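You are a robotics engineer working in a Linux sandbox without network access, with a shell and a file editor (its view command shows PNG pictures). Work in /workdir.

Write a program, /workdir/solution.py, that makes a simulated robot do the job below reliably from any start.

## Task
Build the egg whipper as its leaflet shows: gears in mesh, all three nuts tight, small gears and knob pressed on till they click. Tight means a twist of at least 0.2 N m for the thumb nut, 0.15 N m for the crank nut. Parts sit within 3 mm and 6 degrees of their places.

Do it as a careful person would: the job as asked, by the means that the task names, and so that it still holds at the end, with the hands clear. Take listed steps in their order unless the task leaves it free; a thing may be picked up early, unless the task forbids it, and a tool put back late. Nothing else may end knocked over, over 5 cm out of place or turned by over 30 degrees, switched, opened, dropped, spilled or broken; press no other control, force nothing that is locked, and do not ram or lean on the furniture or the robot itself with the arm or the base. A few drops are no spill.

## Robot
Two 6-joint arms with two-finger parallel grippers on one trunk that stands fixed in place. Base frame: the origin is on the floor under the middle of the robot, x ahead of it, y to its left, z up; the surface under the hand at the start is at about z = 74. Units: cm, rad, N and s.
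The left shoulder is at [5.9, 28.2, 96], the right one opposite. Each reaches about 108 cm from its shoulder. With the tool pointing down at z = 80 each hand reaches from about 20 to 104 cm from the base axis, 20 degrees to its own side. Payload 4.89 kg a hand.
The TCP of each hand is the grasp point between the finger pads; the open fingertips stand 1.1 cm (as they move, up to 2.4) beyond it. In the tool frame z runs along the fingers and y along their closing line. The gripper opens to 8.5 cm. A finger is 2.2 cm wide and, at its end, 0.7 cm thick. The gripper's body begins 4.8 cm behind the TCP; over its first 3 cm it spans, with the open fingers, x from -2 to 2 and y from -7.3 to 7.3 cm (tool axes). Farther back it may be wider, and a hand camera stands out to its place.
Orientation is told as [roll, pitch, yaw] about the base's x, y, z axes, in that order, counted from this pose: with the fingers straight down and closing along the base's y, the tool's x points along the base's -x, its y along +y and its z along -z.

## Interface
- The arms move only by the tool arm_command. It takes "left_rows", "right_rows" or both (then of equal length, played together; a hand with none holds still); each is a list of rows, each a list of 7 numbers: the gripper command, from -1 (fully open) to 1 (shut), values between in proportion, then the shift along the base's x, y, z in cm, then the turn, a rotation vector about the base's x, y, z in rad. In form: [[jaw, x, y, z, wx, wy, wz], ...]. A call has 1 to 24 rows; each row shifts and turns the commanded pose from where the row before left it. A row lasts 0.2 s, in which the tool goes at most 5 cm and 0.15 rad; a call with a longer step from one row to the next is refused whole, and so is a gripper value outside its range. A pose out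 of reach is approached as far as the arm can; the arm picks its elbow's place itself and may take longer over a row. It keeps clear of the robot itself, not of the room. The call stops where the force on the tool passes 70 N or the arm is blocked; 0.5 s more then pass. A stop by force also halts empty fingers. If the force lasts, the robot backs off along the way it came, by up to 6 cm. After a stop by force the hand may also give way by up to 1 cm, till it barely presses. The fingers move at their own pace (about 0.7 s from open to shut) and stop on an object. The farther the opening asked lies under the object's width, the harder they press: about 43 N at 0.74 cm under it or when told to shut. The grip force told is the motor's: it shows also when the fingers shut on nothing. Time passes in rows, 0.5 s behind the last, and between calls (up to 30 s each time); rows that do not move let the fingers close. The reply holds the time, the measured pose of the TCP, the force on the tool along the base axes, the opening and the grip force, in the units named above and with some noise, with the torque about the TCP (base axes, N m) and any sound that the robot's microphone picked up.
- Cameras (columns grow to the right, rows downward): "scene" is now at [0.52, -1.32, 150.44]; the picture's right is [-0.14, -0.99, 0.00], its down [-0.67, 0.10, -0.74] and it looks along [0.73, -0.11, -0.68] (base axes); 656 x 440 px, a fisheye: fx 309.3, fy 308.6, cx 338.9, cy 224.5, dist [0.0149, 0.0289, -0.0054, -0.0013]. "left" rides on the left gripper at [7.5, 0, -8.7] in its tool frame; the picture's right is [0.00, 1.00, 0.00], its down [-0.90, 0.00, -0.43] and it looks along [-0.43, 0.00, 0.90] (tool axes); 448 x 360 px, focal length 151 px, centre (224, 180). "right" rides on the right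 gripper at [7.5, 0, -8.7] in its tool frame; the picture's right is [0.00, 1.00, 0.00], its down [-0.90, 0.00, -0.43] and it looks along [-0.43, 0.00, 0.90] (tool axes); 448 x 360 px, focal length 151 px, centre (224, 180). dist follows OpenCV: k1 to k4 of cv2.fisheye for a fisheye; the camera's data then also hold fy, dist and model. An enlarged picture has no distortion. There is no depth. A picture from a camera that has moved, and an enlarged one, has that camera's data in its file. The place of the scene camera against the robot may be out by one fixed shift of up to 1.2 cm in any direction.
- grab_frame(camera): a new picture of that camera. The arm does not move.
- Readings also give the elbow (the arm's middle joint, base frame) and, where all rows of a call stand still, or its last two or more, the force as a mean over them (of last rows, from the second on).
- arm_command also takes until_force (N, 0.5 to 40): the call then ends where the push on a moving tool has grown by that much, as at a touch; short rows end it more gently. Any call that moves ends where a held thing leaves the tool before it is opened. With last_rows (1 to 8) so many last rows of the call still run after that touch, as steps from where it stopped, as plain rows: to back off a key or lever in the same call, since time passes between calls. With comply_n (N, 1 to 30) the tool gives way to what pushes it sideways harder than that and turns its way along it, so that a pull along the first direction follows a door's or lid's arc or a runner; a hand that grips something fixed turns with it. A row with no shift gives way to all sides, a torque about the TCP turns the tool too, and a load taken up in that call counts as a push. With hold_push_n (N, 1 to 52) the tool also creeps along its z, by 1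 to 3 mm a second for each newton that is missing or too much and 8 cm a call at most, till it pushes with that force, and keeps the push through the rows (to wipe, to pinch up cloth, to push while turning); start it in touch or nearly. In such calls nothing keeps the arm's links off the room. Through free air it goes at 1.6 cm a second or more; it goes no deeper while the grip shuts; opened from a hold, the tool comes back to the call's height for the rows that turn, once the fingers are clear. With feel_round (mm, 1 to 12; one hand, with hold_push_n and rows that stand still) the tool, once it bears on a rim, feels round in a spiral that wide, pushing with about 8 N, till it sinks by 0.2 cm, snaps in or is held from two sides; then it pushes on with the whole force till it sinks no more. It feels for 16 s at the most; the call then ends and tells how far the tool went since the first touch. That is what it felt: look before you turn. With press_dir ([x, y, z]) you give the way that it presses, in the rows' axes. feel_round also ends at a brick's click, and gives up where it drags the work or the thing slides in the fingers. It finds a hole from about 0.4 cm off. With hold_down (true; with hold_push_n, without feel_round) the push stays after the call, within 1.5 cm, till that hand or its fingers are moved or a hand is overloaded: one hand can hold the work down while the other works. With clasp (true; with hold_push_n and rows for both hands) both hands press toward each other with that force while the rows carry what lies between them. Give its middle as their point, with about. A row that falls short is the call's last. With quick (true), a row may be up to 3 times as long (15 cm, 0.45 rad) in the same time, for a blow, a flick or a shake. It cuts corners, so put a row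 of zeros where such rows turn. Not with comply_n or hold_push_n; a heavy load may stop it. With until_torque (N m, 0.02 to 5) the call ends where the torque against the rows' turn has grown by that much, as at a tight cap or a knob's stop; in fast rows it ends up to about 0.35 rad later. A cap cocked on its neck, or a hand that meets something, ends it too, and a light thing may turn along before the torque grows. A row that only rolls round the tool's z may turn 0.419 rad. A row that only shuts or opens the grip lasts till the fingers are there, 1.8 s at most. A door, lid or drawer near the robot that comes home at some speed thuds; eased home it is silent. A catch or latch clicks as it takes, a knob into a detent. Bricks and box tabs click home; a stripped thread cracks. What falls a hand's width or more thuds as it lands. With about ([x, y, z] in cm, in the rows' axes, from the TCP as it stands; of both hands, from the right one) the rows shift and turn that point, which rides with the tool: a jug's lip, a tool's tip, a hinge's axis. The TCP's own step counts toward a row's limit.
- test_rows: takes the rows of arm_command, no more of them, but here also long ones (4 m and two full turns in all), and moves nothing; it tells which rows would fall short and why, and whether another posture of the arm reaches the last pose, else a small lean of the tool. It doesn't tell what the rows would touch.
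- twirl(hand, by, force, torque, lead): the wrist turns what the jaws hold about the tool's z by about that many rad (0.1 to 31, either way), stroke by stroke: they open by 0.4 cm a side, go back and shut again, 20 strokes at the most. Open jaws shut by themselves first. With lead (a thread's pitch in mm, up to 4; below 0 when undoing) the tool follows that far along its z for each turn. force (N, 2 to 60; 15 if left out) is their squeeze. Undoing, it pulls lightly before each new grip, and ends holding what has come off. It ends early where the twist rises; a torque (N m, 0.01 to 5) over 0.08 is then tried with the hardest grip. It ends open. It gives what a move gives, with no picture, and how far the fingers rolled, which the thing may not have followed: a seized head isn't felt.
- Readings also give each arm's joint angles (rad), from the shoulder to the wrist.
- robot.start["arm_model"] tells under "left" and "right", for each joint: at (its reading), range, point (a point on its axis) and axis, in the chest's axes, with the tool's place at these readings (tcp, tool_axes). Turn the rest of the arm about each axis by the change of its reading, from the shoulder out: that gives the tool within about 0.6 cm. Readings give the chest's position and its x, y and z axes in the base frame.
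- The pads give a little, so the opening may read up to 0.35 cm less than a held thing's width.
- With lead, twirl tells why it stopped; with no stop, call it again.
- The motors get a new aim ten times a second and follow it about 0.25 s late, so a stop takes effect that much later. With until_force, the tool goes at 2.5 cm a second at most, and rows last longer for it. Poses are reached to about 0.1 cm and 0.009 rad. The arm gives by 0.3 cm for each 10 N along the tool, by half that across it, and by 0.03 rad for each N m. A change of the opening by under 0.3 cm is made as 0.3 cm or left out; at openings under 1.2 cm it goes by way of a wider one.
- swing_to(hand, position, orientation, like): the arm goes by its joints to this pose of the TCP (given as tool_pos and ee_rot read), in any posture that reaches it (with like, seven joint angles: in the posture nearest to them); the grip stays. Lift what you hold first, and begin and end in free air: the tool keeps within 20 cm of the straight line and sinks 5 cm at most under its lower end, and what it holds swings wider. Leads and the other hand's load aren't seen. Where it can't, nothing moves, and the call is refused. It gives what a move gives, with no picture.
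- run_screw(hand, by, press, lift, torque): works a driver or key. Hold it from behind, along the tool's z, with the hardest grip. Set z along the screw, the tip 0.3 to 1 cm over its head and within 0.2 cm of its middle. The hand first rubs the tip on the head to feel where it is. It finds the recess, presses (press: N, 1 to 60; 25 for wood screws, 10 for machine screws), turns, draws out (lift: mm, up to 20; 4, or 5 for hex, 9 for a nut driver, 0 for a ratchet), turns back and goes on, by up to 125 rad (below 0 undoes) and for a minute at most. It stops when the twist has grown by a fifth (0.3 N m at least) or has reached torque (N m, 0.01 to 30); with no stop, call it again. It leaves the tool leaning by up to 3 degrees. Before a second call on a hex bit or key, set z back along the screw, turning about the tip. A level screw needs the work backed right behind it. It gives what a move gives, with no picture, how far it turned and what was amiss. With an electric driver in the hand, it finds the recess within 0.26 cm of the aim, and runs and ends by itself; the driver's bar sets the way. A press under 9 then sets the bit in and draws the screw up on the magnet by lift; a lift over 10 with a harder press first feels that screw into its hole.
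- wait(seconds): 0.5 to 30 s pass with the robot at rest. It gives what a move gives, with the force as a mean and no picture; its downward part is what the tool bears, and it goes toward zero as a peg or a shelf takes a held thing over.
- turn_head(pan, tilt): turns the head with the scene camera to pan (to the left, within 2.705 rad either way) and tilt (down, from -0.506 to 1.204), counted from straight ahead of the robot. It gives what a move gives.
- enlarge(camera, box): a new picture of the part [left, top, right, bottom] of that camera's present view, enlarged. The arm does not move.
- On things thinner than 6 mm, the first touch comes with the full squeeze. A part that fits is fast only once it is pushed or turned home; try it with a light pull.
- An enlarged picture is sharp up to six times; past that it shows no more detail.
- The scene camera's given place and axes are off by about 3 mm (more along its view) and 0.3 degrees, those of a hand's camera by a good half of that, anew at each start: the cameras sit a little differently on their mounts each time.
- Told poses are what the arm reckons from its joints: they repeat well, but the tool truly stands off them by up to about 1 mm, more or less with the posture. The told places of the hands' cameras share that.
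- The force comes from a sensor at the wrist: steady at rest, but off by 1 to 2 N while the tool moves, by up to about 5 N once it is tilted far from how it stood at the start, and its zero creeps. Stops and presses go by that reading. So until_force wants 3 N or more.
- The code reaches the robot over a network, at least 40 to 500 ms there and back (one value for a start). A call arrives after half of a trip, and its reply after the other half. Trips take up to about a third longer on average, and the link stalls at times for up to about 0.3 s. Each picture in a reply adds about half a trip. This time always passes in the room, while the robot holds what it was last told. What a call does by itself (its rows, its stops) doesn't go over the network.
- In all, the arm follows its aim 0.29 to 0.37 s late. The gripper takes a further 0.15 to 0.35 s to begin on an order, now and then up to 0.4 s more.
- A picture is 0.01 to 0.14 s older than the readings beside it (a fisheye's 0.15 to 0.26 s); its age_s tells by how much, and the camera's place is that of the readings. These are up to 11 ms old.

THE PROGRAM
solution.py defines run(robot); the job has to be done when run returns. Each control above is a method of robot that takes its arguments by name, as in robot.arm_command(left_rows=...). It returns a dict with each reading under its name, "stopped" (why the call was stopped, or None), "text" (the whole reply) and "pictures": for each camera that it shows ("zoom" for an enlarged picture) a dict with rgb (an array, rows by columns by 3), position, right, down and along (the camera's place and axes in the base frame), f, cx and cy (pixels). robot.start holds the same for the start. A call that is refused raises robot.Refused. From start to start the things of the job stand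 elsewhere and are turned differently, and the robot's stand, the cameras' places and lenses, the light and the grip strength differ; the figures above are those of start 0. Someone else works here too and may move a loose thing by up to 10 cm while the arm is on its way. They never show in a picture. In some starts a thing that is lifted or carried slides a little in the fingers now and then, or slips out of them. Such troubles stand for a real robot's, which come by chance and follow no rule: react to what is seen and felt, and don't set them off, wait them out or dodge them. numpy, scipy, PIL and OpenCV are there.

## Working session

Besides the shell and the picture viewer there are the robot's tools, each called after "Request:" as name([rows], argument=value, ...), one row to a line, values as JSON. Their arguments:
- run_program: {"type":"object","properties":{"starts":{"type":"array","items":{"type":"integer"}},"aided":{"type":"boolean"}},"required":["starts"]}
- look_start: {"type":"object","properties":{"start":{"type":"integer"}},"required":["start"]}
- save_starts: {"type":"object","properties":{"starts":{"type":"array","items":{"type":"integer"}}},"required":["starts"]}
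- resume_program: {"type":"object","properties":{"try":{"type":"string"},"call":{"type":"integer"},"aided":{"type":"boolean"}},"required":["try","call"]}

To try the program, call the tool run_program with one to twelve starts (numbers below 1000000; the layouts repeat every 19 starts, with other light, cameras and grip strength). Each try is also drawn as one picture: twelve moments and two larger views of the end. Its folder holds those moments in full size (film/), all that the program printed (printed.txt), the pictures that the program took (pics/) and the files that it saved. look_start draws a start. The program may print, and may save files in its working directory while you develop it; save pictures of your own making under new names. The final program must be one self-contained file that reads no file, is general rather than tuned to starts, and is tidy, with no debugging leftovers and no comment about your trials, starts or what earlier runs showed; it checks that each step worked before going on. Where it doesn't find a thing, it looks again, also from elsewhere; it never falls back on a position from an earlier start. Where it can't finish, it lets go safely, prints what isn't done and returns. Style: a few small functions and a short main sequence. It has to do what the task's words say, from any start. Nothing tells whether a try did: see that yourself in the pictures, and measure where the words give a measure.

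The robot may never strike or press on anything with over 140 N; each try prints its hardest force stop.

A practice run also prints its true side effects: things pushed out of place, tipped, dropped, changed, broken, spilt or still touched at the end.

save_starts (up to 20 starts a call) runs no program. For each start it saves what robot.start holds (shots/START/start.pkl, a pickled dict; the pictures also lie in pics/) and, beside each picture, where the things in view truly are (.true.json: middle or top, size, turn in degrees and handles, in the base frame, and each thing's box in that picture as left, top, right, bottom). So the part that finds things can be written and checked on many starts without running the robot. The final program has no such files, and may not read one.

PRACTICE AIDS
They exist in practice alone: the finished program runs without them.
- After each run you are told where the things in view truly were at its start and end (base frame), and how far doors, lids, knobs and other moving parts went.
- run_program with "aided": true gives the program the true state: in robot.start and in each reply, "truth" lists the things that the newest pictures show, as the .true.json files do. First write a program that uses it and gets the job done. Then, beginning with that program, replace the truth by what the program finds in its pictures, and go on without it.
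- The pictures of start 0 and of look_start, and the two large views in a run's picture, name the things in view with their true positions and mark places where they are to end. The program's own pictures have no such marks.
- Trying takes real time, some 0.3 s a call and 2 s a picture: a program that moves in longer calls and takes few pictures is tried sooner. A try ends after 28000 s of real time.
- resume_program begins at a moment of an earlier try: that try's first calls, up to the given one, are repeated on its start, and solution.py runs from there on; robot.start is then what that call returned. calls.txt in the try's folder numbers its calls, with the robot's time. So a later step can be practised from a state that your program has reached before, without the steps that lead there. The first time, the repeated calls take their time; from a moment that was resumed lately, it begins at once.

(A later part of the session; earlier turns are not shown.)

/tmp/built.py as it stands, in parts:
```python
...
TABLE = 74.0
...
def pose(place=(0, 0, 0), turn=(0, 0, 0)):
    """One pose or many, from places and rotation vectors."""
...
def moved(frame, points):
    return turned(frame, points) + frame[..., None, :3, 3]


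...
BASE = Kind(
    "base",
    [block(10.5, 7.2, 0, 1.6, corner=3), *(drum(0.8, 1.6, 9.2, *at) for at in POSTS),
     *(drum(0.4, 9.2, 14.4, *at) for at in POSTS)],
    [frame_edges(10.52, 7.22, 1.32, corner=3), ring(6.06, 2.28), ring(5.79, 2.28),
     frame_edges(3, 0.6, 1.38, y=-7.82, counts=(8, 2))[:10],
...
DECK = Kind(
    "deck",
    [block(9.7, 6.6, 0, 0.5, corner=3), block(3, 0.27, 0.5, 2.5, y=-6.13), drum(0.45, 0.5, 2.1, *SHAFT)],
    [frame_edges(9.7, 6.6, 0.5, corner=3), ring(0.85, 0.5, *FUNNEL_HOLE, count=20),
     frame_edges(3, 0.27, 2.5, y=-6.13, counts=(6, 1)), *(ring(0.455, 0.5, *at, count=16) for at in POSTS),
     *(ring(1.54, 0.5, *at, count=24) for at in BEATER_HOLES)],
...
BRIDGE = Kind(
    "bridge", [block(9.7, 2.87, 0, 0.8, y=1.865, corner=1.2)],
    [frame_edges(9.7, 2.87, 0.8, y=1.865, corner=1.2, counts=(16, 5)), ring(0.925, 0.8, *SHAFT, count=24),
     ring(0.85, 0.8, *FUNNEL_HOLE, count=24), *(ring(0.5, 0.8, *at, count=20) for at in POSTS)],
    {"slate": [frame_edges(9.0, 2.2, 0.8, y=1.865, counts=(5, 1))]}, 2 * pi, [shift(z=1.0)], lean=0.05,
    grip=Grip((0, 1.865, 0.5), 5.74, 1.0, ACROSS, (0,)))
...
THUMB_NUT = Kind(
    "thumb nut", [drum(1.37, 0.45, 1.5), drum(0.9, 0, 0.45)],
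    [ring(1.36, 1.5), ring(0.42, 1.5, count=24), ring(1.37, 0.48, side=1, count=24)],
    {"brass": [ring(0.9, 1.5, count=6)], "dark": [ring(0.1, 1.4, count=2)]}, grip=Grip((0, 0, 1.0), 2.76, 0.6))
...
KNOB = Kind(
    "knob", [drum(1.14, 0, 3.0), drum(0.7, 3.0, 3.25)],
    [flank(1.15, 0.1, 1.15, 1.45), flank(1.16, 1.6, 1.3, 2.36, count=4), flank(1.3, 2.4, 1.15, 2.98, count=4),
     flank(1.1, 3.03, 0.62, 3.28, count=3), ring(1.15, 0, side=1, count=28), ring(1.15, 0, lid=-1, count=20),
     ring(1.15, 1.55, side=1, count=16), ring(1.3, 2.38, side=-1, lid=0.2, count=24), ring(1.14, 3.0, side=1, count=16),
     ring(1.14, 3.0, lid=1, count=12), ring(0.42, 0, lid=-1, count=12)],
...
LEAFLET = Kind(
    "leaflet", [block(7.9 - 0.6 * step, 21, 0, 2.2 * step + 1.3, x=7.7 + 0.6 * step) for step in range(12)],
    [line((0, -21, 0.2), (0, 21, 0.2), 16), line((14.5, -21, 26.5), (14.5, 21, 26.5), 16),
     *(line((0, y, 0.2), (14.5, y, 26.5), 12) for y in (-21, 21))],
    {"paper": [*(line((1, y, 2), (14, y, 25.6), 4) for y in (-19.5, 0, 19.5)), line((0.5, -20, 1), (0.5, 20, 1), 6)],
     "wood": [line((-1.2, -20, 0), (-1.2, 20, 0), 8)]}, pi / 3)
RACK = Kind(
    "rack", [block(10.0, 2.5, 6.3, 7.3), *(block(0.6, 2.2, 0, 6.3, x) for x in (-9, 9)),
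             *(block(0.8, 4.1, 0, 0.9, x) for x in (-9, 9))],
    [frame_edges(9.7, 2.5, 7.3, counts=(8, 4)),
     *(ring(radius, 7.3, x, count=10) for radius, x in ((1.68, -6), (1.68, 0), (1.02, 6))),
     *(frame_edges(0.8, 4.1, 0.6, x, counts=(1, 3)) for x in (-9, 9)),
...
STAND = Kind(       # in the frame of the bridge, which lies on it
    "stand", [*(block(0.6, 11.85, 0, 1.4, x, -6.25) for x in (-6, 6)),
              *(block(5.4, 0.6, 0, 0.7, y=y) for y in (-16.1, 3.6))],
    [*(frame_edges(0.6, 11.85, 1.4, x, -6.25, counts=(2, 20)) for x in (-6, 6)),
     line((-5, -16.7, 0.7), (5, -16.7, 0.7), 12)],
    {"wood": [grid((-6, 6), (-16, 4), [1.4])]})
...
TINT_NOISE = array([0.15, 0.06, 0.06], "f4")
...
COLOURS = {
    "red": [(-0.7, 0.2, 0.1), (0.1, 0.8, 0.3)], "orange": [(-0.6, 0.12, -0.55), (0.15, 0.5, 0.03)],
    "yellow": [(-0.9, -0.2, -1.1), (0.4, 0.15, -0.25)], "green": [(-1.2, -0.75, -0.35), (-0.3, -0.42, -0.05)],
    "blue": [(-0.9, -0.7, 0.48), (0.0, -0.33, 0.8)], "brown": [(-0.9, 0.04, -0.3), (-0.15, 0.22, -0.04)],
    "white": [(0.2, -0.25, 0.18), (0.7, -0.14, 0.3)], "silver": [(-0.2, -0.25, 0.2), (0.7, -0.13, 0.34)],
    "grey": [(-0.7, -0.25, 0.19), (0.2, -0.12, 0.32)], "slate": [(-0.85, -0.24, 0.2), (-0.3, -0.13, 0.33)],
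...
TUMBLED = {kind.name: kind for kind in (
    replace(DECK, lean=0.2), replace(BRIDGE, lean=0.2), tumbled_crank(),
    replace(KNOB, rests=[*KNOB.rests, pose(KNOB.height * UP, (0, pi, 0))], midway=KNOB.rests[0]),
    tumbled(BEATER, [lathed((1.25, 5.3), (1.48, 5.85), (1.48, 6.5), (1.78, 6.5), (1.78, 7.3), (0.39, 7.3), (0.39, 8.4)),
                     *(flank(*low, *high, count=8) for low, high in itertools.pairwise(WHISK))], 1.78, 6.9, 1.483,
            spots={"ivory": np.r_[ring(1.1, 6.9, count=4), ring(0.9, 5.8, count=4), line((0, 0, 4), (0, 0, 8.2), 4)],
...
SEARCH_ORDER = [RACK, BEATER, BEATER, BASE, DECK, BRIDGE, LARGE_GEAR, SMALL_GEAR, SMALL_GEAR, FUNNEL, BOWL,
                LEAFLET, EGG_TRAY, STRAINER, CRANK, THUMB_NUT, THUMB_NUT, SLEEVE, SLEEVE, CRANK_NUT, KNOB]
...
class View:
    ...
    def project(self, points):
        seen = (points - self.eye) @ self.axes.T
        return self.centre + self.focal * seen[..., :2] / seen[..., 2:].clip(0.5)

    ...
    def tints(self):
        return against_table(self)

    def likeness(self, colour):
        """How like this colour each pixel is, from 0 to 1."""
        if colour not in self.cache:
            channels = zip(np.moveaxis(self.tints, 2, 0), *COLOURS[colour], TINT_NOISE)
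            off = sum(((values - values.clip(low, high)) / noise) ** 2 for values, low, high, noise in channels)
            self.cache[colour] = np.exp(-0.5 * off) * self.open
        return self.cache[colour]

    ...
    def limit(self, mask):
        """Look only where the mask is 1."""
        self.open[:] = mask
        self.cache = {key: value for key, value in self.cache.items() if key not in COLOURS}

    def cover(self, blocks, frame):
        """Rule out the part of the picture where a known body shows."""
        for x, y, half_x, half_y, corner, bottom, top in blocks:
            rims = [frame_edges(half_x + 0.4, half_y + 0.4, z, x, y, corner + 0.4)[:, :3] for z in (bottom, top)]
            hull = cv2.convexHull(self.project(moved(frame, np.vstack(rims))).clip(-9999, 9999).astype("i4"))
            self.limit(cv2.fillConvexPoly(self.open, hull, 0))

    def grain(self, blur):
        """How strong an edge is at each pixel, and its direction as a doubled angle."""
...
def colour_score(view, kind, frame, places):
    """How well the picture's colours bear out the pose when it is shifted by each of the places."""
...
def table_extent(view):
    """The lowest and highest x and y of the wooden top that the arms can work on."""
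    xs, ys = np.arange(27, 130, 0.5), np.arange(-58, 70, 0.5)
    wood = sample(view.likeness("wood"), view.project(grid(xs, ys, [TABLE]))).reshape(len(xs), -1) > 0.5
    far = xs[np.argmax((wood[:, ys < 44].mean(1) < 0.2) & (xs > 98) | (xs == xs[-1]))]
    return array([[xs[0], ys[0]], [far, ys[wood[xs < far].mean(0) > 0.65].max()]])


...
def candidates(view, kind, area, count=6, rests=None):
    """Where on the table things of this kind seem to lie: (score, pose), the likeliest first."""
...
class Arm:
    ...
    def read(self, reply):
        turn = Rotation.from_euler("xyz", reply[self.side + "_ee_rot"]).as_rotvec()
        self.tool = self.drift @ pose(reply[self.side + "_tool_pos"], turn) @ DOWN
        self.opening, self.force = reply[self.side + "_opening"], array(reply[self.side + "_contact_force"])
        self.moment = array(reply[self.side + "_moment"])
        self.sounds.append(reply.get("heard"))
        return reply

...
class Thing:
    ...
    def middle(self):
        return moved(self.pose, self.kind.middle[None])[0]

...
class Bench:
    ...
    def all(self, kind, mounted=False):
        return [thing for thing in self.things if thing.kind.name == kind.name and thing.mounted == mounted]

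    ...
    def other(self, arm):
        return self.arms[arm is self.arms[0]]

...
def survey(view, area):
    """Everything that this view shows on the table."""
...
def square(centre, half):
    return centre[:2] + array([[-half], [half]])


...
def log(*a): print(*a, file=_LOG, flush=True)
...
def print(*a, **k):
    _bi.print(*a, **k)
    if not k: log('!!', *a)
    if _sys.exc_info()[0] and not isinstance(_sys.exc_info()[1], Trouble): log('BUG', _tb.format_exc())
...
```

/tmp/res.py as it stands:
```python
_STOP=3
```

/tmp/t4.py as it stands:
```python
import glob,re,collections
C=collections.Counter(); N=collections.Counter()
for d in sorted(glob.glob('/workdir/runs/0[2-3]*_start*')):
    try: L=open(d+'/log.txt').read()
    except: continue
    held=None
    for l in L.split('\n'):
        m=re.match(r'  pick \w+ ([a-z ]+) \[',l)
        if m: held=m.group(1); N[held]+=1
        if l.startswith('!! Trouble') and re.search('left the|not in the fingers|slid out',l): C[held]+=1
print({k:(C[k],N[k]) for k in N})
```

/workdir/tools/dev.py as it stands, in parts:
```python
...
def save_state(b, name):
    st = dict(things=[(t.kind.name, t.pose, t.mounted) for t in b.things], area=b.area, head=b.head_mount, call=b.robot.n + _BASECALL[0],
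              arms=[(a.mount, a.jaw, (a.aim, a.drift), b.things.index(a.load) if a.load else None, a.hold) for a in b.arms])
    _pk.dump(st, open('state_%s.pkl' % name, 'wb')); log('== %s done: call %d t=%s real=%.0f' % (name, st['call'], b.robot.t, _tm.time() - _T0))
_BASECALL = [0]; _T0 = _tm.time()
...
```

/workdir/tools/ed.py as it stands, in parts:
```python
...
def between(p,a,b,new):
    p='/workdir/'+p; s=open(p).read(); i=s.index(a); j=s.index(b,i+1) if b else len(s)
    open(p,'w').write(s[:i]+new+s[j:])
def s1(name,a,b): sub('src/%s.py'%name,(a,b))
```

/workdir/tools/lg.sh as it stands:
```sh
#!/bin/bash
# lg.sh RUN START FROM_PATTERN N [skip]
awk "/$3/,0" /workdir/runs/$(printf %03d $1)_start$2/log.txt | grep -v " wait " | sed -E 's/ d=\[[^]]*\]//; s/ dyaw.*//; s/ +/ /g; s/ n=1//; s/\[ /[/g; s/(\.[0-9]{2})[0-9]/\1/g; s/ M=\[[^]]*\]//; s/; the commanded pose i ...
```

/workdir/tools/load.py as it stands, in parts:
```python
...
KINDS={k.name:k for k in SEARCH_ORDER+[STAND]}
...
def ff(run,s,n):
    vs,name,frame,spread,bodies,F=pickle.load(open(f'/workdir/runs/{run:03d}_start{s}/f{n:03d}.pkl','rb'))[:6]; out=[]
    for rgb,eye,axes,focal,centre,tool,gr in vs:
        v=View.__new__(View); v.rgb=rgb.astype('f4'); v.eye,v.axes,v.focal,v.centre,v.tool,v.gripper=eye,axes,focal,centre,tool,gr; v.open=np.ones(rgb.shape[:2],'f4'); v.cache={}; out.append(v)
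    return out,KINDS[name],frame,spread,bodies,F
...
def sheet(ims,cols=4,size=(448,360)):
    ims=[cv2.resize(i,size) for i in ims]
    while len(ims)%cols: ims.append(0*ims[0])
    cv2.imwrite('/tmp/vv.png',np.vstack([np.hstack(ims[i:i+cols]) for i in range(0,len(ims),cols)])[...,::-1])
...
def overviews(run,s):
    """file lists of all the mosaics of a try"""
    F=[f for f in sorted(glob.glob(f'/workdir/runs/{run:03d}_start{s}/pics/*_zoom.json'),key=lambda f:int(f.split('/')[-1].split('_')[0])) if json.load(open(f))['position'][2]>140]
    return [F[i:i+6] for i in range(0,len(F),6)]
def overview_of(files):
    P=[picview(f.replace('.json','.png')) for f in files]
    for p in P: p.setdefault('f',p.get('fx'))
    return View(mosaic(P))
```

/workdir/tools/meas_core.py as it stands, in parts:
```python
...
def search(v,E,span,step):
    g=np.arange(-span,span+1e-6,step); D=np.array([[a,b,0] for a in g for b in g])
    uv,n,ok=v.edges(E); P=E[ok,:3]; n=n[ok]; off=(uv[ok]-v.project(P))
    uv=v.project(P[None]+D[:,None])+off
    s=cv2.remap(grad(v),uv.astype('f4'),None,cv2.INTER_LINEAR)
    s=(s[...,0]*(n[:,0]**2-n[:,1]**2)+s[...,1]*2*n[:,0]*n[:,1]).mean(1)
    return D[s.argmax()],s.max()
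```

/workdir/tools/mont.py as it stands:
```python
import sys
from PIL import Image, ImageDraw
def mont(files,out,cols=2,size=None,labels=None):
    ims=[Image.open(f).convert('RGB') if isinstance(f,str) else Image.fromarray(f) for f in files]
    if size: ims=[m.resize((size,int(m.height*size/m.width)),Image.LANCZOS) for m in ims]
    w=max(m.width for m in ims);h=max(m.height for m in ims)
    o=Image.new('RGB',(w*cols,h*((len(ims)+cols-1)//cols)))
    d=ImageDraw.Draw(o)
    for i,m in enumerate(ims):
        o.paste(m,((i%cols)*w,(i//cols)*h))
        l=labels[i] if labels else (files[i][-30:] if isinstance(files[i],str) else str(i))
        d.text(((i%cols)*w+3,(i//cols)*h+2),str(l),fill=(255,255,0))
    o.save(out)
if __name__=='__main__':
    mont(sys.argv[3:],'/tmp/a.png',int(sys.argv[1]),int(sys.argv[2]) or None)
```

```bash
cd /workdir && grep -h "^==" runs/043_start136/log.txt | tr '\n' ';' | sed 's/ done: call//g; s/real=//g; s/== //g'; echo; tools/lg.sh 43 132 "-- step 2" 900 | grep -A14 '!!' | cut -c1-110 | head -50
```

```text
cal 27 t=60.8 94;s00 56 t=101.0 158;s01 80 t=139.1 214;s02 102 t=174.9 263;s03 124 t=208.4 314;s04 146 t=236.9 358;s05 172 t=272.8 416;s06 197 t=308.6 473;s07 223 t=343.5 529;s08 244 t=373.2 583;s09 268 t=408.2 648;s10 302 t=612.6 1101;s11 340 t=818.6 1577;s12 361 t=846.7 1625;s13 405 t=1108.9 2232;s14 1135 t=1627.3 3170;s15 1157 t=1663.0 3229;s16 1178 t=1693.6 3270;
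!! Trouble: the right arm stopped: stopped in row 5 (right hand): the held thing left the tool
-- step 10 thumb nut call 278
 v117 thumb nut 1.00 at [65.30 -1.62 74.00] tilt=[0. -0.]
 v118 thumb nut 0.35 at [65.38 -1.65 75.51 ] tilt=[0. -0.]
 v119 thumb nut 0.58 at [63.40 -1.47 75.35] tilt=[1. 0.02]
 v120 thumb nut 0.41 at [65.32 -1.25 75.35] tilt=[-0.99 0.03]
 v121 thumb nut n=2 1.00 at [65.30 -1.62 74.06] tilt=[-0. 0.]
 v122 thumb nut 1.00 at [65.30 -1.62 74.06] tilt=[-0. 0.]
 v123 thumb nut 1.00 at [65.29 -1.62 74.05] tilt=[-0. 0.]
 v124 thumb nut n=2 0.36 at [63.62 -0.99 75.36] tilt=[0.93 -0.36]
 v125 thumb nut 0.41 at [63.59 -0.98 75.36] tilt=[0.93 -0.36]
 v126 thumb nut 0.37 at [63.64 -1. 75.35] tilt=[0.93 -0.36]
 pick right thumb nut [65.30 -1.62 74.06] tilt 0
 #288 r874 arm_c {'until_force': 12} z=79.71 F=[-0.2 1.3 1.5] open=4.19 
 v127 thumb nut n=2 1.00 at [65.29 -1.62 74.04] tilt=[0. 0.]
--
!! Trouble: the left arm stopped: stopped in row 19 (left hand): the held thing left the tool
-- step 14 knob call 445
 v185 knob 0.08 at [51.92 25.93 73.99] tilt=[0. -0.]
 v186 knob 0.03 at [52.06 26.00 77.25 ] tilt=[-0. 0.]
 v187 knob 0.11 at [52.01 25.33 73.99] tilt=[0. 0.]
 v188 knob 0.06 at [52.03 25.07 77.25 ] tilt=[-0. -0.]
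 v189 knob 0.15 at [52.30 28.28 75.15 ] tilt=[0.07 -0.99]
 v190 knob 0.10 at [52.64 24.97 75.15] tilt=[-0.05 0.99]
 v191 knob 0.00 at [52.85 26.11 77.25 ] tilt=[0. -0.]
 v192 knob 0.04 at [53.66 27.17 75.15 ] tilt=[-0.64 -0.75]
 v193 knob 0.07 at [51.23 24.64 75.14] tilt=[0.53 0.84]
 v194 knob 0.09 at [52.36 28.58 74. ] tilt=[0. 0.]
 v195 knob 0.17 at [43.83 26.19 73.99] tilt=[-0. 0.]
 v196 knob 0.50 at [44.98 25.50 77.25 ] tilt=[-0. 0.]
 v197 knob 0.85 at [42.29 25.78 75.14] tilt=[0.94 -0.31]
--
!! The egg whipper is built.
END cpu 74 real 2927
```

```bash
cd /workdir && tools/lg.sh 43 136 "-- step 14" 4000 | awk '/!!|pick|overview|set down|-- step|held|==/ {print; next} /knob/ {s=($3=="n=2")?$4:$3; if (s+0>0.62) print}' | cut -c1-100 | head -70; grep stock runs/043_start136/log.txt; python3 - <<'EOF'
import json,glob
for f in glob.glob('/workdir/shots/3/pics/*.true.json'):
    for t in json.load(open(f))['things']:
        if 'knob' in t['name']: print(t)
EOF
```

```text
-- step 14 knob call 405
 v178 overview
 v456 knob 0.67 at [69.29 -9.55 74.00] tilt=[-0. 0.]
 v460 knob 0.67 at [69.30 -9.56 74.00] tilt=[-0. 0.]
 v465 knob 0.69 at [69.33 -9.56 74. ] tilt=[0. 0.]
 v472 knob 0.65 at [69.29 -9.60 73.98] tilt=[0. 0.]
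 v520 knob 0.80 at [75.04 -28.49 75.15] tilt=[0.02 0.99]
 v524 knob 0.75 at [74.85 -26.25 73.96] tilt=[-0.00 -0.00]
 v525 knob 0.69 at [73.74 -27.57 74.00] tilt=[-0. 0.]
 v529 overview
!! Trouble: the knob cannot be gripped where it lies.
-- step 14 knob call 732
 v531 knob 0.67 at [74.86 -24.91 75.15] tilt=[-0.99 -0.02]
 v542 knob 0.92 at [74.87 -25.76 75.14] tilt=[-0.99 -0.03]
 v552 knob 1.00 at [74.86 -25.84 75.14] tilt=[-0.99 -0.03]
 v560 overview
 v607 knob 0.88 at [70.57 -26.37 75.15 ] tilt=[0.99 0.02]
 v610 knob 0.92 at [70.57 -25.46 75.13] tilt=[0.99 -0.02]
 v614 knob 0.66 at [75.08 -28.52 75.15] tilt=[-0.00 0.99]
 v618 knob 0.64 at [75.05 -28.52 75.15] tilt=[-0.01 0.99]
 v620 knob 0.71 at [74.69 -28.51 75.14] tilt=[-0.01 0.99]
 v623 knob 0.71 at [74.69 -28.51 75.12] tilt=[-0.00 0.99]
 v631 knob 0.65 at [69.3 -27.63 74. ] tilt=[-0. -0.]
 v852 knob 0.67 at [69.10 -9.60 74.00] tilt=[0. -0.]
 v892 knob 0.77 at [75.08 -28.50 75.15] tilt=[0.02 0.99]
 v896 knob 0.75 at [74.89 -26.21 73.92] tilt=[0.00 0.00]
 v897 knob 0.81 at [73.75 -27.56 74. ] tilt=[0. 0.]
 v899 knob 0.77 at [75.08 -28.51 75.15] tilt=[0.02 0.99]
 v902 knob 0.77 at [73.81 -27.49 73.99] tilt=[-0. 0.]
 v909 knob 0.77 at [75.04 -28.50 75.14] tilt=[0.03 0.99]
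 v915 knob 0.75 at [75.05 -28.50 75.14] tilt=[0.02 0.99]
 v931 knob 0.87 at [84.43 38.94 75.17] tilt=[0.15 0.98]
 v934 knob 0.68 at [84.81 41.78 75.14] tilt=[-0.15 -0.98]
 v935 knob 0.87 at [84.43 38.94 75.17] tilt=[0.15 0.98]
 v939 overview
 pick left knob [84.43 38.94 75.17] tilt 49
 v941 knob 0.89 at [84.35 38.95 75.13] tilt=[0.15 0.98]
 v942 knob 0.83 at [84.37 38.90 75.10] tilt=[0.15 0.98]
 held open=2.56
 v943 knob 0.80 at [84.36 38.89 78.12] tilt=[0.15 0.98]
 v944 knob 0.82 at [37.88 25.07 76.00] tilt=[-0.00 -0.00]
 set down at [38.09 24.96 74. ] axis [0. 0. 1.]
 v945 knob 1.00 at [38.09 25.03 74.01] tilt=[-0. 0.]
 v946 knob 1.00 at [38.09 25.03 74.01 ] tilt=[-0. 0.]
 pick left knob [38.09 25.03 74.01] tilt 0
 v954 knob n=2 0.83 at [38.09 24.99 74.00] tilt=[-0. -0.]
 v955 knob 0.90 at [38.10 24.98 73.98] tilt=[-0.00 0.00]
 held open=2.48
 v958 knob 0.92 at [69.26 15.2 96.18] tilt=[-0.00 0.00]
 v959 knob 0.88 at [61.09 13.44 94.23] tilt=[-0.00 -0.00]
 v960 knob 0.92 at [61.12 13.45 94.22] tilt=[-0.00 0.00]
 v961 knob 0.90 at [61.01 13.43 94.22] tilt=[-0.00 0.00]
 v962 knob 0.85 at [61.09 13.41 91.78] tilt=[-0.01 -0. ]
== s14 done: call 1135 t=1627.3 real=3170
-- step 15 funnel call 1135
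 pick right funnel [45.81 -36.99 73.95] tilt 0
 held open=5.36
== s15 done: call 1157 t=1663.0 real=3229
-- step 16 strainer call 1157
 pick right strainer [80.87 -42.81 73.97] tilt 0
 held open=5.36
== s16 done: call 1178 t=1693.6 real=3270
!! The egg whipper is built.
stock rack(72,-19) beater(75,-33) beater(53,-32) base(59,5) deck(48,32) bridge(64,33) large gear(74,-1) small gear(40,-12) small gear(43,6) funnel(46,-37) bowl(57,-18) leaflet(84,2) egg tray(63,-42) strainer(81,-43) crank(84,29) thumb nut(48,49) sleeve(55,52) sleeve(43,49) crank nut(72,8) knob(99,-22) stand(63,33) head [0.073 1.281]
```

```bash
cd /workdir && cat > /tmp/t.py <<'EOF'
exec(open('/workdir/tools/load.py').read())
O=overviews(43,136); print(len(O))
ims=[]
for k in (0,1):
    v=overview_of(O[k]); P=array([[84.4,38.9,75.1]]); u=v.project(P)[0].astype(int)
    ims.append(v.rgb.clip(0,255).astype('u1')[u[1]-64:u[1]+64,u[0]-80:u[0]+80].copy())
    L=v.likeness('brown'); ims.append(np.dstack([(L*255).astype('u1')]*3)[u[1]-64:u[1]+64,u[0]-80:u[0]+80].copy())
    for dx in (0,1.3,-1.3):
        q=v.project(P+[0,dx-1.2,0])[0].astype(int); print(k,v.tints[q[1]-2:q[1]+3,q[0]-2:q[0]+3].mean((0,1)))
    for r in KNOB.rests:
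        print([(round(s,2),f[:2,3].round(1).tolist()) for s,f in candidates(v,KNOB,square(P[0],5),3,[r])])
        print('  all',[(round(s,2),f[:2,3].round(0).tolist()) for s,f in candidates(v,KNOB,table_extent(v),6,[r])])
for n in (931,520,552,610): ims.append(cv2.imread('/workdir/runs/043_start136/v%03d.jpg'%n)[...,::-1])
sheet(ims,4,(400,320))
EOF
OMP_NUM_THREADS=1 python3 /tmp/t.py
```

```text
6
0 [-0.801  0.131 -0.151]
0 [-0.366  0.12  -0.125]
0 [-0.025 -0.017  0.014]
[(np.float64(0.48), [83.7, 40.3]), (np.float64(0.42), [84.5, 37.0]), (np.float64(0.38), [85.2, 40.7])]
  all [(np.float64(0.5), [99.0, -23.0]), (np.float64(0.49), [71.0, -11.0]), (np.float64(0.48), [84.0, 40.0]), (np.float64(0.47), [68.0, -11.0]), (np.float64(0.45), [93.0, -22.0]), (np.float64(0.42), [84.0, 37.0])]
[(np.float64(0.29), [83.2, 37.5]), (np.float64(0.26), [84.4, 38.1]), (np.float64(0.26), [83.0, 38.9])]
  all [(np.float64(0.48), [69.0, -11.0]), (np.float64(0.41), [73.0, -29.0]), (np.float64(0.4), [73.0, -11.0]), (np.float64(0.37), [69.0, -29.0]), (np.float64(0.37), [72.0, -29.0]), (np.float64(0.36), [68.0, -11.0])]
1 [-0.791  0.141 -0.157]
1 [-0.358  0.123 -0.132]
1 [-0.023 -0.018  0.011]
[(np.float64(0.48), [83.8, 40.3]), (np.float64(0.41), [84.4, 37.0]), (np.float64(0.38), [85.2, 40.6])]
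  all [(np.float64(0.49), [99.0, -23.0]), (np.float64(0.48), [84.0, 40.0]), (np.float64(0.46), [74.0, -31.0]), (np.float64(0.46), [68.0, -11.0]), (np.float64(0.46), [93.0, -22.0]), (np.float64(0.43), [71.0, -12.0])]
[(np.float64(0.29), [83.2, 37.5]), (np.float64(0.27), [84.4, 38.1]), (np.float64(0.26), [82.8, 38.8])]
  all [(np.float64(0.46), [69.0, -11.0]), (np.float64(0.45), [73.0, -29.0]), (np.float64(0.44), [72.0, -29.0]), (np.float64(0.4), [73.0, -11.0]), (np.float64(0.38), [70.0, -28.0]), (np.float64(0.34), [49.0, 20.0])]
```

View /tmp/vv.png

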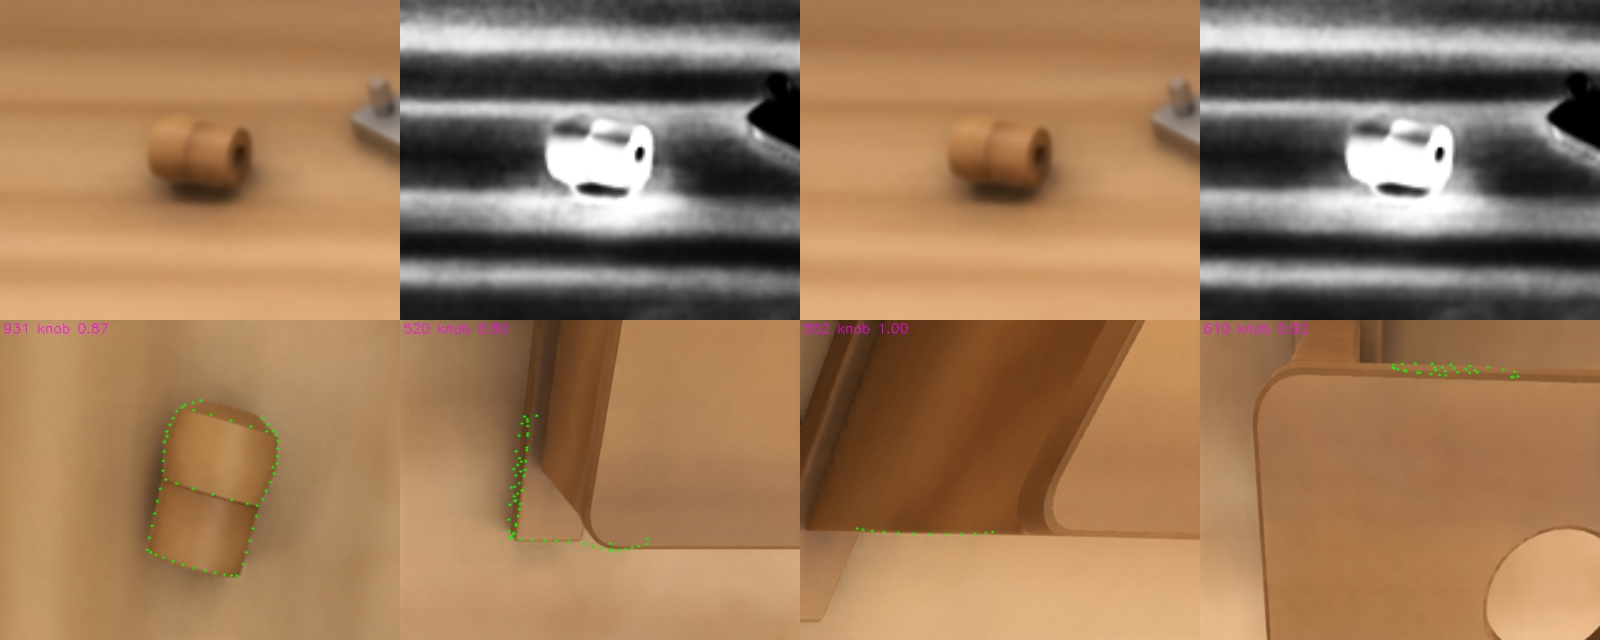

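```bash
cd /workdir && tools/lg.sh 43 136 "v519" 12 | cut -c1-100; for d in runs/03[458]_start* runs/043_start*; do awk -v d=$d '/-- step 14/ && !s {s=1} s && / fit knob/ {n++} s && /overview/ {o++} s && /pick/ {printf "%s:%d/%d ", substr(d,15), n, o; exit}' $d/log.txt; done; echo; cat tools/phantom.py | head -30; cat tools/t4.py | head -30
```

```text
 v519 knob 0.00 at [99.68 -13.43 75.15 ] tilt=[-0.99 0.07]
 v520 knob 0.80 at [75.04 -28.49 75.15] tilt=[0.02 0.99]
 v521 knob 0.59 at [75.27 -25.71 75.14] tilt=[-0.14 -0.98]
 v522 knob 0.21 at [70.67 -28.46 75.15] tilt=[0.80 0.58]
 v523 knob 0.53 at [73.47 -26.06 75.15] tilt=[-0.8 -0.59]
 v524 knob 0.75 at [74.85 -26.25 73.96] tilt=[-0.00 -0.00]
 v525 knob 0.69 at [73.74 -27.57 74.00] tilt=[-0. 0.]
 v526 knob 0.29 at [74.77 -28.50 75.15] tilt=[-0.03 0.99]
 v527 knob 0.30 at [74.85 -25.63 75.15] tilt=[0.03 -0.99]
 v528 knob 0.48 at [74.91 -27.86 73.98] tilt=[-0. -0.]
 v529 overview
!! Trouble: the knob cannot be gripped where it lies.
100:6/1 91:5/1 92:8/1 93:8/1 95:8/1 96:8/1 99:6/1 101:6/1 102:8/1 103:8/1 104:8/1 106:8/1 107:8/1 108:8/1 109:5/1 110:6/1 111:5/1 112:8/1 113:8/1 115:9/1 116:6/1 117:14/2 118:5/1 119:8/1 120:8/1 131:8/1 132:6/1 133:8/1 134:8/1 135:8/1 136:767/4 138:8/1 139:8/1 140:8/1 
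"""labelled two-view fits of dropped things -> /tmp/ph.pkl"""
exec(open('/workdir/tools/load.py').read())
import re,os,ast
rows=[]
for d in sorted(glob.glob('/workdir/runs/039_*')+glob.glob('/workdir/runs/040_*')+glob.glob('/workdir/runs/03[12]_*')):
    if not os.path.exists(d+'/log.txt'): continue
    run,s=int(d.split('/')[-1][:3]),int(d.split('start')[-1]); pend=[]
    for L in open(d+'/log.txt'):
        m=re.match(r'  v(\d+) fit (.*) n=2 sup=([\d.]+)',L)
        if m: pend.append((int(m[1]),m[2],float(m[3])))
        if L.startswith(('-- step','  pick','  held')): pend=[]
        m=re.match(r'  INSPECT (.*) (True|False) \[(.*?)\] tilt (\d+) TRUE (.*)',L)
        if m:
            T=ast.literal_eval(m[5].strip())
            for n,name,sup in pend:
                if sup<0.45 or name!=m[1] or not T: continue
                rows.append((run,s,n,name,sup,T[0],m[2],[float(x) for x in m[3].split()]))
            pend=[]
out=[]
for run,s,n,name,sup,T,ok,at in rows:
    vs,_,fr,sp,bodies,F=ff(run,s,n); k=TUMBLED.get(name,KINDS[name])
    c=moved(F,array([[0,0,k.height/2]]))[0] if name!='crank' else moved(F,array([[2.72,0,1]]))[0]
    err=norm((c-array(T[0]))[:2]); tilt=np.degrees(np.arccos(F[2,2].clip(-1,1)))
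    chosen=ok=='True' and norm(F[:3,3]-at)<0.01
    if not (chosen or err>3.5): continue
    feats=[]
    for v in vs:
        G,s1=refine([v],k,F,(0.06,0.06,0.06,0.003,0.003,0.01),bodies)
        e=visible(v,k.edges,G,[(k.blocks,G)]); e2=visible(v,e,G,bodies)
        shown,unh=(v.outline(placed(G,x))[2].sum() for x in (e,e2))
"""detector eval: survey on the 19 saved mosaics (refreshes cache/thingsN.pkl)"""
exec(open('/workdir/tools/load.py').read())
from multiprocessing import Pool
TS=pickle.load(open('/workdir/cache/truth_scene.pkl','rb'))
def one(s):
    cv2.setNumThreads(1); t0=time.process_time()
    d=saved(s); v=View(mosaic([d['scene',i] for i in (4,1,0,2,3,5)])); A=table_extent(v); T=[(t.kind.name,t.pose) for t in survey(v,A)]
    pickle.dump((T,A),open(f'/workdir/cache/things{s}.pkl','wb'))
    o='%d %.0fs '%(s,time.process_time()-t0)+' '.join('%s(%.0f,%.0f,%.0f)'%(n[:4],*F[:2,3],np.degrees(yaw_of(F))) for n,F in T if n in('leaflet','rack','egg tray','knob'))
    for k in dict.fromkeys(SEARCH_ORDER):
        tr=[F for n,F,_ in TS[s] if n==k.name]; de=[F for n,F in T if n==k.name]; near=lambda F,L:any(norm((F-G)[:2,3])<4.5 for G in L)
        miss=[F for F in tr if not near(F,de)]; false=[F for F in de if not near(F,tr)]
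        if miss: o+=' MISS %s%s'%(k.name,[F[:2,3].round().tolist() for F in miss])
        if false and len(tr)+len(false)>SEARCH_ORDER.count(k): o+=' FALSE %s%s'%(k.name,[F[:2,3].round().tolist() for F in false])
        if len(de)<SEARCH_ORDER.count(k) and not miss: o+=' none:'+k.name
    return o
if __name__=='__main__':
    for r in Pool(2).imap(one,[int(a) for a in sys.argv[1:]] or range(19)): print(r,flush=True)
```

```bash
cd /workdir && cat > tools/knobs.py <<'EOF'
"""cache first overviews + true knob places of natural runs -> /tmp/kn/*.pkl"""
exec(open('/workdir/tools/load.py').read())
import re,os
os.makedirs('/tmp/kn',exist_ok=True); cv2.setNumThreads(1)
known={}
D=sorted(glob.glob('/workdir/runs/03[458]_start*')+glob.glob('/workdir/runs/04[13]_start*'))
for d in D:
    s=int(d.split('start')[-1]); m=re.search(r'pick \w+ knob \[(.*?)\]',open(d+'/log.txt').read())
    if m: known.setdefault(s%19,[]).append([float(x) for x in m[1].split()][:2])
print({k:np.round(v).tolist() for k,v in sorted(known.items())})
for d in D[int(sys.argv[1])::2]:
    run,s=int(d.split('/')[-1][:3]),int(d.split('start')[-1])
    if s%19 not in known: continue
    v=overview_of(overviews(run,s)[0]); A=table_extent(v); SO=SEARCH_ORDER; SEARCH_ORDER=SO[:-1]; T=survey(v,A); SEARCH_ORDER=SO
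    pickle.dump((run,s,np.median(known[s%19],0),A,np.packbits(v.open>0),v.open.shape,[(t.kind.name,t.pose) for t in T]),open(f'/tmp/kn/{s}.pkl','wb'))
EOF
export OMP_NUM_THREADS=1; (python3 tools/knobs.py 0 > /tmp/k0.txt &  python3 tools/knobs.py 1 > /tmp/k1.txt; wait); cat /tmp/k0.txt; ls /tmp/kn | wc -l
```

```text
{0: [[54.0, 36.0], [54.0, 36.0]], 1: [[62.0, 40.0], [62.0, 40.0], [62.0, 40.0]], 2: [[85.0, 2.0], [85.0, 2.0]], 3: [[73.0, -28.0], [84.0, 39.0]], 4: [[70.0, 44.0], [70.0, 44.0]], 5: [[64.0, 31.0], [64.0, 31.0], [64.0, 31.0]], 6: [[93.0, 25.0], [93.0, 25.0], [93.0, 25.0]], 7: [[82.0, 20.0], [82.0, 20.0]], 8: [[72.0, 49.0]], 9: [[88.0, 20.0]], 11: [[86.0, 28.0]], 12: [[80.0, 30.0]], 13: [[67.0, 5.0]], 14: [[87.0, 23.0]], 15: [[83.0, -4.0], [83.0, -4.0]], 16: [[89.0, 23.0], [89.0, 23.0]], 17: [[58.0, 44.0], [58.0, 44.0], [58.0, 44.0]], 18: [[65.0, 27.0], [65.0, 27.0]]}
48
```

```bash
cd /workdir && cat > /tmp/t.py <<'EOF'
exec(open('/workdir/tools/load.py').read())
cv2.setNumThreads(1)
variants={'now':COLOURS['brown'],'a':[(-0.9,0.09,-0.3),(-0.28,0.22,-0.09)],'b':[(-0.9,0.12,-0.3),(-0.35,0.22,-0.12)]}
for f in sorted(glob.glob('/tmp/kn/*.pkl'))[int(sys.argv[1])::2]:
    run,s,P,A,op,sh,T=pickle.load(open(f,'rb'))
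    if s%19==3: P=array([84.2,40.])
    v=overview_of(overviews(run,s)[0]); op=np.unpackbits(op)[:sh[0]*sh[1]].reshape(sh); o=f'{s} L{s%19}'
    for name,c in variants.items():
        COLOURS['brown']=c; v.limit(op)
        C=[(sc,F) for sc,F in candidates(v,KNOB,A,8)]
        d=[norm(moved(F,KNOB.middle[None])[0,:2]-P) for _,F in C]
        t=max([sc for (sc,F),x in zip(C,d) if x<4.5],default=0); ph=max([(sc,*F[:2,3]) for (sc,F),x in zip(C,d) if x>=4.5],default=(0,0,0))
        o+=' | %s %.2f %.2f(%.0f,%.0f)'%(name,t,*ph)
    print(o,flush=True)
EOF
export OMP_NUM_THREADS=1; (python3 /tmp/t.py 0 > /tmp/k0.txt &  python3 /tmp/t.py 1 > /tmp/k1.txt; wait); cat /tmp/k0.txt /tmp/k1.txt | sort -k2,2V
```

```text
114 L0 | now 0.48 0.00(0,0) | a 0.53 0.00(0,0) | b 0.51 0.00(0,0)
133 L0 | now 0.48 0.00(0,0) | a 0.46 0.00(0,0) | b 0.46 0.00(0,0)
95 L0 | now 0.49 0.29(94,52) | a 0.52 0.00(0,0) | b 0.52 0.00(0,0)
115 L1 | now 0.54 0.00(0,0) | a 0.54 0.00(0,0) | b 0.54 0.00(0,0)
134 L1 | now 0.56 0.00(0,0) | a 0.50 0.34(56,37) | b 0.50 0.00(0,0)
96 L1 | now 0.52 0.42(27,-10) | a 0.53 0.00(0,0) | b 0.51 0.00(0,0)
116 L2 | now 0.38 0.35(61,8) | a 0.43 0.36(75,10) | b 0.42 0.31(75,10)
135 L2 | now 0.41 0.35(62,8) | a 0.44 0.30(76,10) | b 0.43 0.00(0,0)
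97 L2 | now 0.40 0.34(59,8) | a 0.40 0.24(73,10) | b 0.39 0.00(0,0)
117 L3 | now 0.46 0.50(99,-23) | a 0.52 0.31(99,-23) | b 0.51 0.00(0,0)
136 L3 | now 0.48 0.50(99,-23) | a 0.53 0.27(56,23) | b 0.53 0.00(0,0)
98 L3 | now 0.50 0.31(56,24) | a 0.53 0.00(0,0) | b 0.52 0.00(0,0)
118 L4 | now 0.66 0.00(0,0) | a 0.55 0.00(0,0) | b 0.47 0.00(0,0)
137 L4 | now 0.64 0.00(0,0) | a 0.51 0.00(0,0) | b 0.49 0.00(0,0)
99 L4 | now 0.53 0.37(27,10) | a 0.54 0.00(0,0) | b 0.46 0.00(0,0)
100 L5 | now 0.70 0.55(60,27) | a 0.70 0.49(60,27) | b 0.63 0.46(60,27)
119 L5 | now 0.69 0.00(0,0) | a 0.69 0.00(0,0) | b 0.63 0.00(0,0)
138 L5 | now 0.71 0.00(0,0) | a 0.71 0.00(0,0) | b 0.66 0.00(0,0)
101 L6 | now 0.49 0.30(109,53) | a 0.48 0.00(0,0) | b 0.46 0.00(0,0)
120 L6 | now 0.46 0.00(0,0) | a 0.47 0.00(0,0) | b 0.45 0.00(0,0)
139 L6 | now 0.47 0.00(0,0) | a 0.47 0.00(0,0) | b 0.46 0.00(0,0)
102 L7 | now 0.46 0.38(27,10) | a 0.46 0.00(0,0) | b 0.44 0.25(60,15)
121 L7 | now 0.49 0.32(47,16) | a 0.50 0.00(0,0) | b 0.49 0.23(56,28)
140 L7 | now 0.47 0.34(47,16) | a 0.48 0.00(0,0) | b 0.48 0.00(0,0)
103 L8 | now 0.57 0.00(0,0) | a 0.45 0.00(0,0) | b 0.42 0.00(0,0)
122 L8 | now 0.59 0.00(0,0) | a 0.43 0.00(0,0) | b 0.43 0.00(0,0)
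104 L9 | now 0.48 0.44(57,13) | a 0.51 0.00(0,0) | b 0.46 0.27(56,25)
123 L9 | now 0.45 0.46(57,11) | a 0.48 0.00(0,0) | b 0.45 0.00(0,0)
106 L11 | now 0.61 0.00(0,0) | a 0.61 0.29(52,13) | b 0.59 0.28(52,13)
125 L11 | now 0.59 0.35(50,21) | a 0.59 0.28(81,24) | b 0.56 0.27(52,10)
107 L12 | now 0.45 0.35(45,-18) | a 0.49 0.00(0,0) | b 0.49 0.00(0,0)
126 L12 | now 0.44 0.36(45,-16) | a 0.48 0.00(0,0) | b 0.48 0.00(0,0)
108 L13 | now 0.47 0.00(0,0) | a 0.39 0.00(0,0) | b 0.36 0.00(0,0)
127 L13 | now 0.48 0.00(0,0) | a 0.41 0.00(0,0) | b 0.40 0.00(0,0)
109 L14 | now 0.46 0.50(84,23) | a 0.40 0.47(84,23) | b 0.39 0.44(84,23)
128 L14 | now 0.54 0.41(57,13) | a 0.54 0.33(27,10) | b 0.52 0.29(58,14)
110 L15 | now 0.49 0.00(0,0) | a 0.48 0.00(0,0) | b 0.44 0.00(0,0)
129 L15 | now 0.56 0.39(27,-10) | a 0.54 0.29(28,10) | b 0.50 0.00(0,0)
91 L15 | now 0.47 0.36(27,10) | a 0.48 0.00(0,0) | b 0.45 0.00(0,0)
111 L16 | now 0.49 0.00(0,0) | a 0.48 0.00(0,0) | b 0.45 0.00(0,0)
130 L16 | now 0.51 0.32(104,54) | a 0.49 0.00(0,0) | b 0.47 0.00(0,0)
92 L16 | now 0.51 0.31(105,52) | a 0.51 0.00(0,0) | b 0.49 0.00(0,0)
112 L17 | now 0.55 0.29(104,58) | a 0.44 0.00(0,0) | b 0.42 0.00(0,0)
131 L17 | now 0.54 0.38(27,-10) | a 0.42 0.00(0,0) | b 0.40 0.00(0,0)
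93 L17 | now 0.52 0.41(27,-10) | a 0.44 0.33(27,10) | b 0.41 0.00(0,0)
113 L18 | now 0.52 0.00(0,0) | a 0.52 0.00(0,0) | b 0.49 0.00(0,0)
132 L18 | now 0.55 0.38(59,18) | a 0.55 0.00(0,0) | b 0.52 0.00(0,0)
94 L18 | now 0.55 0.33(46,19) | a 0.55 0.00(0,0) | b 0.53 0.00(0,0)
```

```bash
cd /workdir && cat > /tmp/t.py <<'EOF'
exec(open('/workdir/tools/load.py').read())
import re
cv2.setNumThreads(1)
variants={'now':COLOURS['brown'],'m':[(-0.9,0.07,-0.3),(-0.22,0.22,-0.07)],'a':[(-0.9,0.09,-0.3),(-0.28,0.22,-0.09)]}
out=[]
for d in sorted(glob.glob('/workdir/runs/03[458]_start*')+glob.glob('/workdir/runs/043_start*')):
    run,s=int(d.split('/')[-1][:3]),int(d.split('start')[-1]); txt=open(d+'/log.txt').read()
    if '-- step 14' not in txt: continue
    txt=txt[txt.index('-- step 14'):]; parts=txt.split('  pick')
    o=f'{s}:'
    for part in parts[:2]:
        part=part.split('set down')[-1]
        M=[(float(m[2]),int(m[1])) for m in re.finditer(r'v(\d+) fit knob n=1 sup=([\d.]+)',part)][-9:]
        if not M: continue
        sup,n=max(M); vs,k,fr,sp,b,F=ff(run,s,n); v=vs[-1]; o+=' U' if F[2,2]>.7 else ' L'
        for name,c in variants.items():
            COLOURS['brown']=c; v.limit(1); o+=' %.2f'%colour_score(v,KNOB,F,np.zeros(3))
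    out.append(o)
for i in range(0,len(out),2): print('   '.join(out[i:i+2]))
EOF
OMP_NUM_THREADS=1 python3 /tmp/t.py
```

```text
100: L 0.65 0.44 0.26 U 0.66 0.35 0.15   91: L 0.69 0.50 0.35 L 0.65 0.49 0.33
92: L 0.74 0.52 0.34 L 0.79 0.58 0.37   93: L 0.61 0.39 0.22 U 0.78 0.55 0.30
95: L 0.60 0.44 0.29 U 0.54 0.27 0.11   96: L 0.57 0.35 0.18 U 0.65 0.39 0.19
99: L 0.74 0.53 0.31 U 0.56 0.27 0.11   101: L 0.84 0.67 0.45 L 0.69 0.50 0.32
102: L 0.73 0.50 0.28 U 0.53 0.25 0.10   103: L 0.54 0.29 0.13 U 0.73 0.40 0.18
104: L 0.82 0.52 0.26 L 0.81 0.66 0.48   106: L 0.57 0.32 0.14 U 0.67 0.38 0.17
107: L 0.69 0.47 0.27 L 0.71 0.49 0.31   108: L 0.60 0.40 0.25 L 0.34 0.22 0.13
109: L 0.59 0.34 0.15 U 0.68 0.40 0.19   110: L 0.66 0.52 0.36 L 0.69 0.55 0.38
111: L 0.79 0.57 0.38 L 0.77 0.58 0.39   112: L 0.64 0.43 0.26 U 0.78 0.53 0.28
113: L 0.69 0.50 0.31 U 0.57 0.29 0.12   115: L 0.36 0.17 0.08 U 0.66 0.40 0.19
116: L 0.73 0.53 0.34 L 0.76 0.61 0.45   117: L 0.54 0.30 0.20 L 0.61 0.33 0.22
118: L 0.71 0.46 0.25 U 0.59 0.29 0.11   119: L 0.64 0.42 0.23 U 0.70 0.41 0.20
120: L 0.76 0.56 0.33 L 0.71 0.50 0.32   131: L 0.60 0.40 0.24 U 0.79 0.52 0.28
132: L 0.62 0.41 0.23 L 0.90 0.93 0.79   133: L 0.59 0.44 0.31 U 0.50 0.23 0.08
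134: L 0.60 0.36 0.18 U 0.57 0.30 0.13   135: L 0.81 0.62 0.44 L 0.72 0.59 0.44
136: L 0.63 0.40 0.21 U 0.77 0.53 0.29   138: L 0.66 0.43 0.25 U 0.65 0.37 0.17
139: L 0.78 0.52 0.28 L 0.64 0.42 0.25   140: L 0.62 0.37 0.18 U 0.53 0.26 0.10
```

```bash
cd /workdir && cat > /tmp/e3.py <<'EOF'
exec(open('/workdir/tools/ed.py').read())
s1('20_parts','''
PLATES = [BRIDGE, DECK, BASE]
''','''# The head's camera sees the knob's shaded flank, which stands out better from the table's grain.
FROM_AFAR = COLOURS | {"brown": [(-0.9, 0.09, -0.3), (-0.28, 0.22, -0.09)]}

PLATES, WOODEN = [BRIDGE, DECK, BASE], [RACK, STAND]
''')
s1('30_vision','''            channels = zip(np.moveaxis(self.tints, 2, 0), *COLOURS[colour], TINT_NOISE)
''','''            limits = (COLOURS if self.gripper else FROM_AFAR)[colour]
            channels = zip(np.moveaxis(self.tints, 2, 0), *limits, TINT_NOISE)
''')
between('src/55_finding.py','def rule_out','def leads','''def mistakable(kind, other):
    """Whether the other kind shows a colour near this one's; every part shows some grey, and the leaflet shows all."""
    low, high = array(COLOURS[next(iter(kind.spots))])
    shown = array([COLOURS[colour] for colour in [*other.spots, "wood" if other in WOODEN else "grey"]])
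    gaps = np.maximum(shown[:, 0] - high, low - shown[:, 1]).clip(0) / TINT_NOISE
    return other is LEAFLET or norm(gaps, axis=1).min() < 1


def rule_out(view, kind, things, level):
    """Keep a search at this level off those of the things that may be mistaken for the kind."""
    for thing in things:
        if mistakable(kind, thing.kind):
            view.cover([one for one in thing.kind.blocks if thing.pose[2, 3] + one[6] > TABLE + level + 0.2], thing.pose)


''')
s1('55_finding','''        rule_out(view, [thing for thing in bench.things if thing.mounted or thing.kind.grip], level)
''','''        known = [thing for thing in bench.things if thing.mounted or thing.kind.grip or thing.kind in WOODEN]
        rule_out(view, kind, known, level)
''')
s1('55_finding','''        sure = other.mounted or other.kind.name == kind.name
''','''        sure = other.mounted or other.kind.name == kind.name or other.kind in WOODEN
''')
s1('55_finding','rule_out(wide, filter(excludes, bench.things), level)','rule_out(wide, kind, filter(excludes, bench.things), level)')
EOF
python3 /tmp/e3.py; cat > /tmp/t.py <<'EOF'
exec(open('/workdir/tools/load.py').read())
K=list(KINDS.values())
for k in [x for x in K if x.grip]+[TUMBLED['large gear']]: print('%-11s'%k.name,'NOT:',[o.name for o in K if not mistakable(k,o)] if sum(not mistakable(k,o) for o in K)<9 else ('ONLY',[o.name for o in K if mistakable(k,o)]))
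EOF
python3 /tmp/t.py
```

```text
beater      NOT: ['rack', 'stand']
deck        NOT: ['rack', 'stand']
bridge      NOT: ['rack', 'stand']
large gear  NOT: ('ONLY', ['rack', 'base', 'deck', 'large gear', 'leaflet', 'strainer', 'thumb nut', 'knob', 'stand'])
small gear  NOT: ('ONLY', ['small gear', 'leaflet'])
funnel      NOT: ('ONLY', ['funnel', 'leaflet', 'thumb nut'])
bowl        NOT: []
strainer    NOT: ('ONLY', ['rack', 'base', 'deck', 'large gear', 'leaflet', 'strainer', 'thumb nut', 'knob'])
crank       NOT: ['rack', 'stand']
thumb nut   NOT: []
sleeve      NOT: ['rack', 'stand']
crank nut   NOT: ['rack', 'stand']
knob        NOT: ('ONLY', ['rack', 'base', 'deck', 'large gear', 'leaflet', 'strainer', 'thumb nut', 'knob', 'stand'])
large gear  NOT: ('ONLY', ['rack', 'base', 'deck', 'large gear', 'leaflet', 'thumb nut', 'knob'])
```

```bash
cd /workdir && cat > /tmp/e4.py <<'EOF'
exec(open('/workdir/tools/ed.py').read())
between('src/55_finding.py','def mistakable','def rule_out','''def mistakable(kind, other):
    """Whether the other kind shows a colour near this one's; every part shows some grey, and the leaflet shows all."""
    if other in WOODEN:
        return kind.name in (KNOB.name, THUMB_NUT.name)
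    low, high = array(COLOURS[next(iter(kind.spots))])
    shown = array([COLOURS[colour] for colour in [*other.spots, "grey"]])
    gaps = np.maximum(shown[:, 0] - high, low - shown[:, 1]).clip(0) / TINT_NOISE
    return other is LEAFLET or norm(gaps, axis=1).min() < 1


''')
s1('55_finding','''            view.cover([one for one in thing.kind.blocks if thing.pose[2, 3] + one[6] > TABLE + level + 0.2], thing.pose)
''','''            floor = TABLE + level + 0.2 - thing.pose[2, 3]
            view.cover([one for one in thing.kind.blocks if one[6] > floor], thing.pose)
''')
EOF
python3 /tmp/e4.py; echo "resume('043_start137','s04',170,['small gear'],7)" > /tmp/res.py; tools/build.sh tools/dev.py /tmp/res.py
```

```text
2011 solution.py
```

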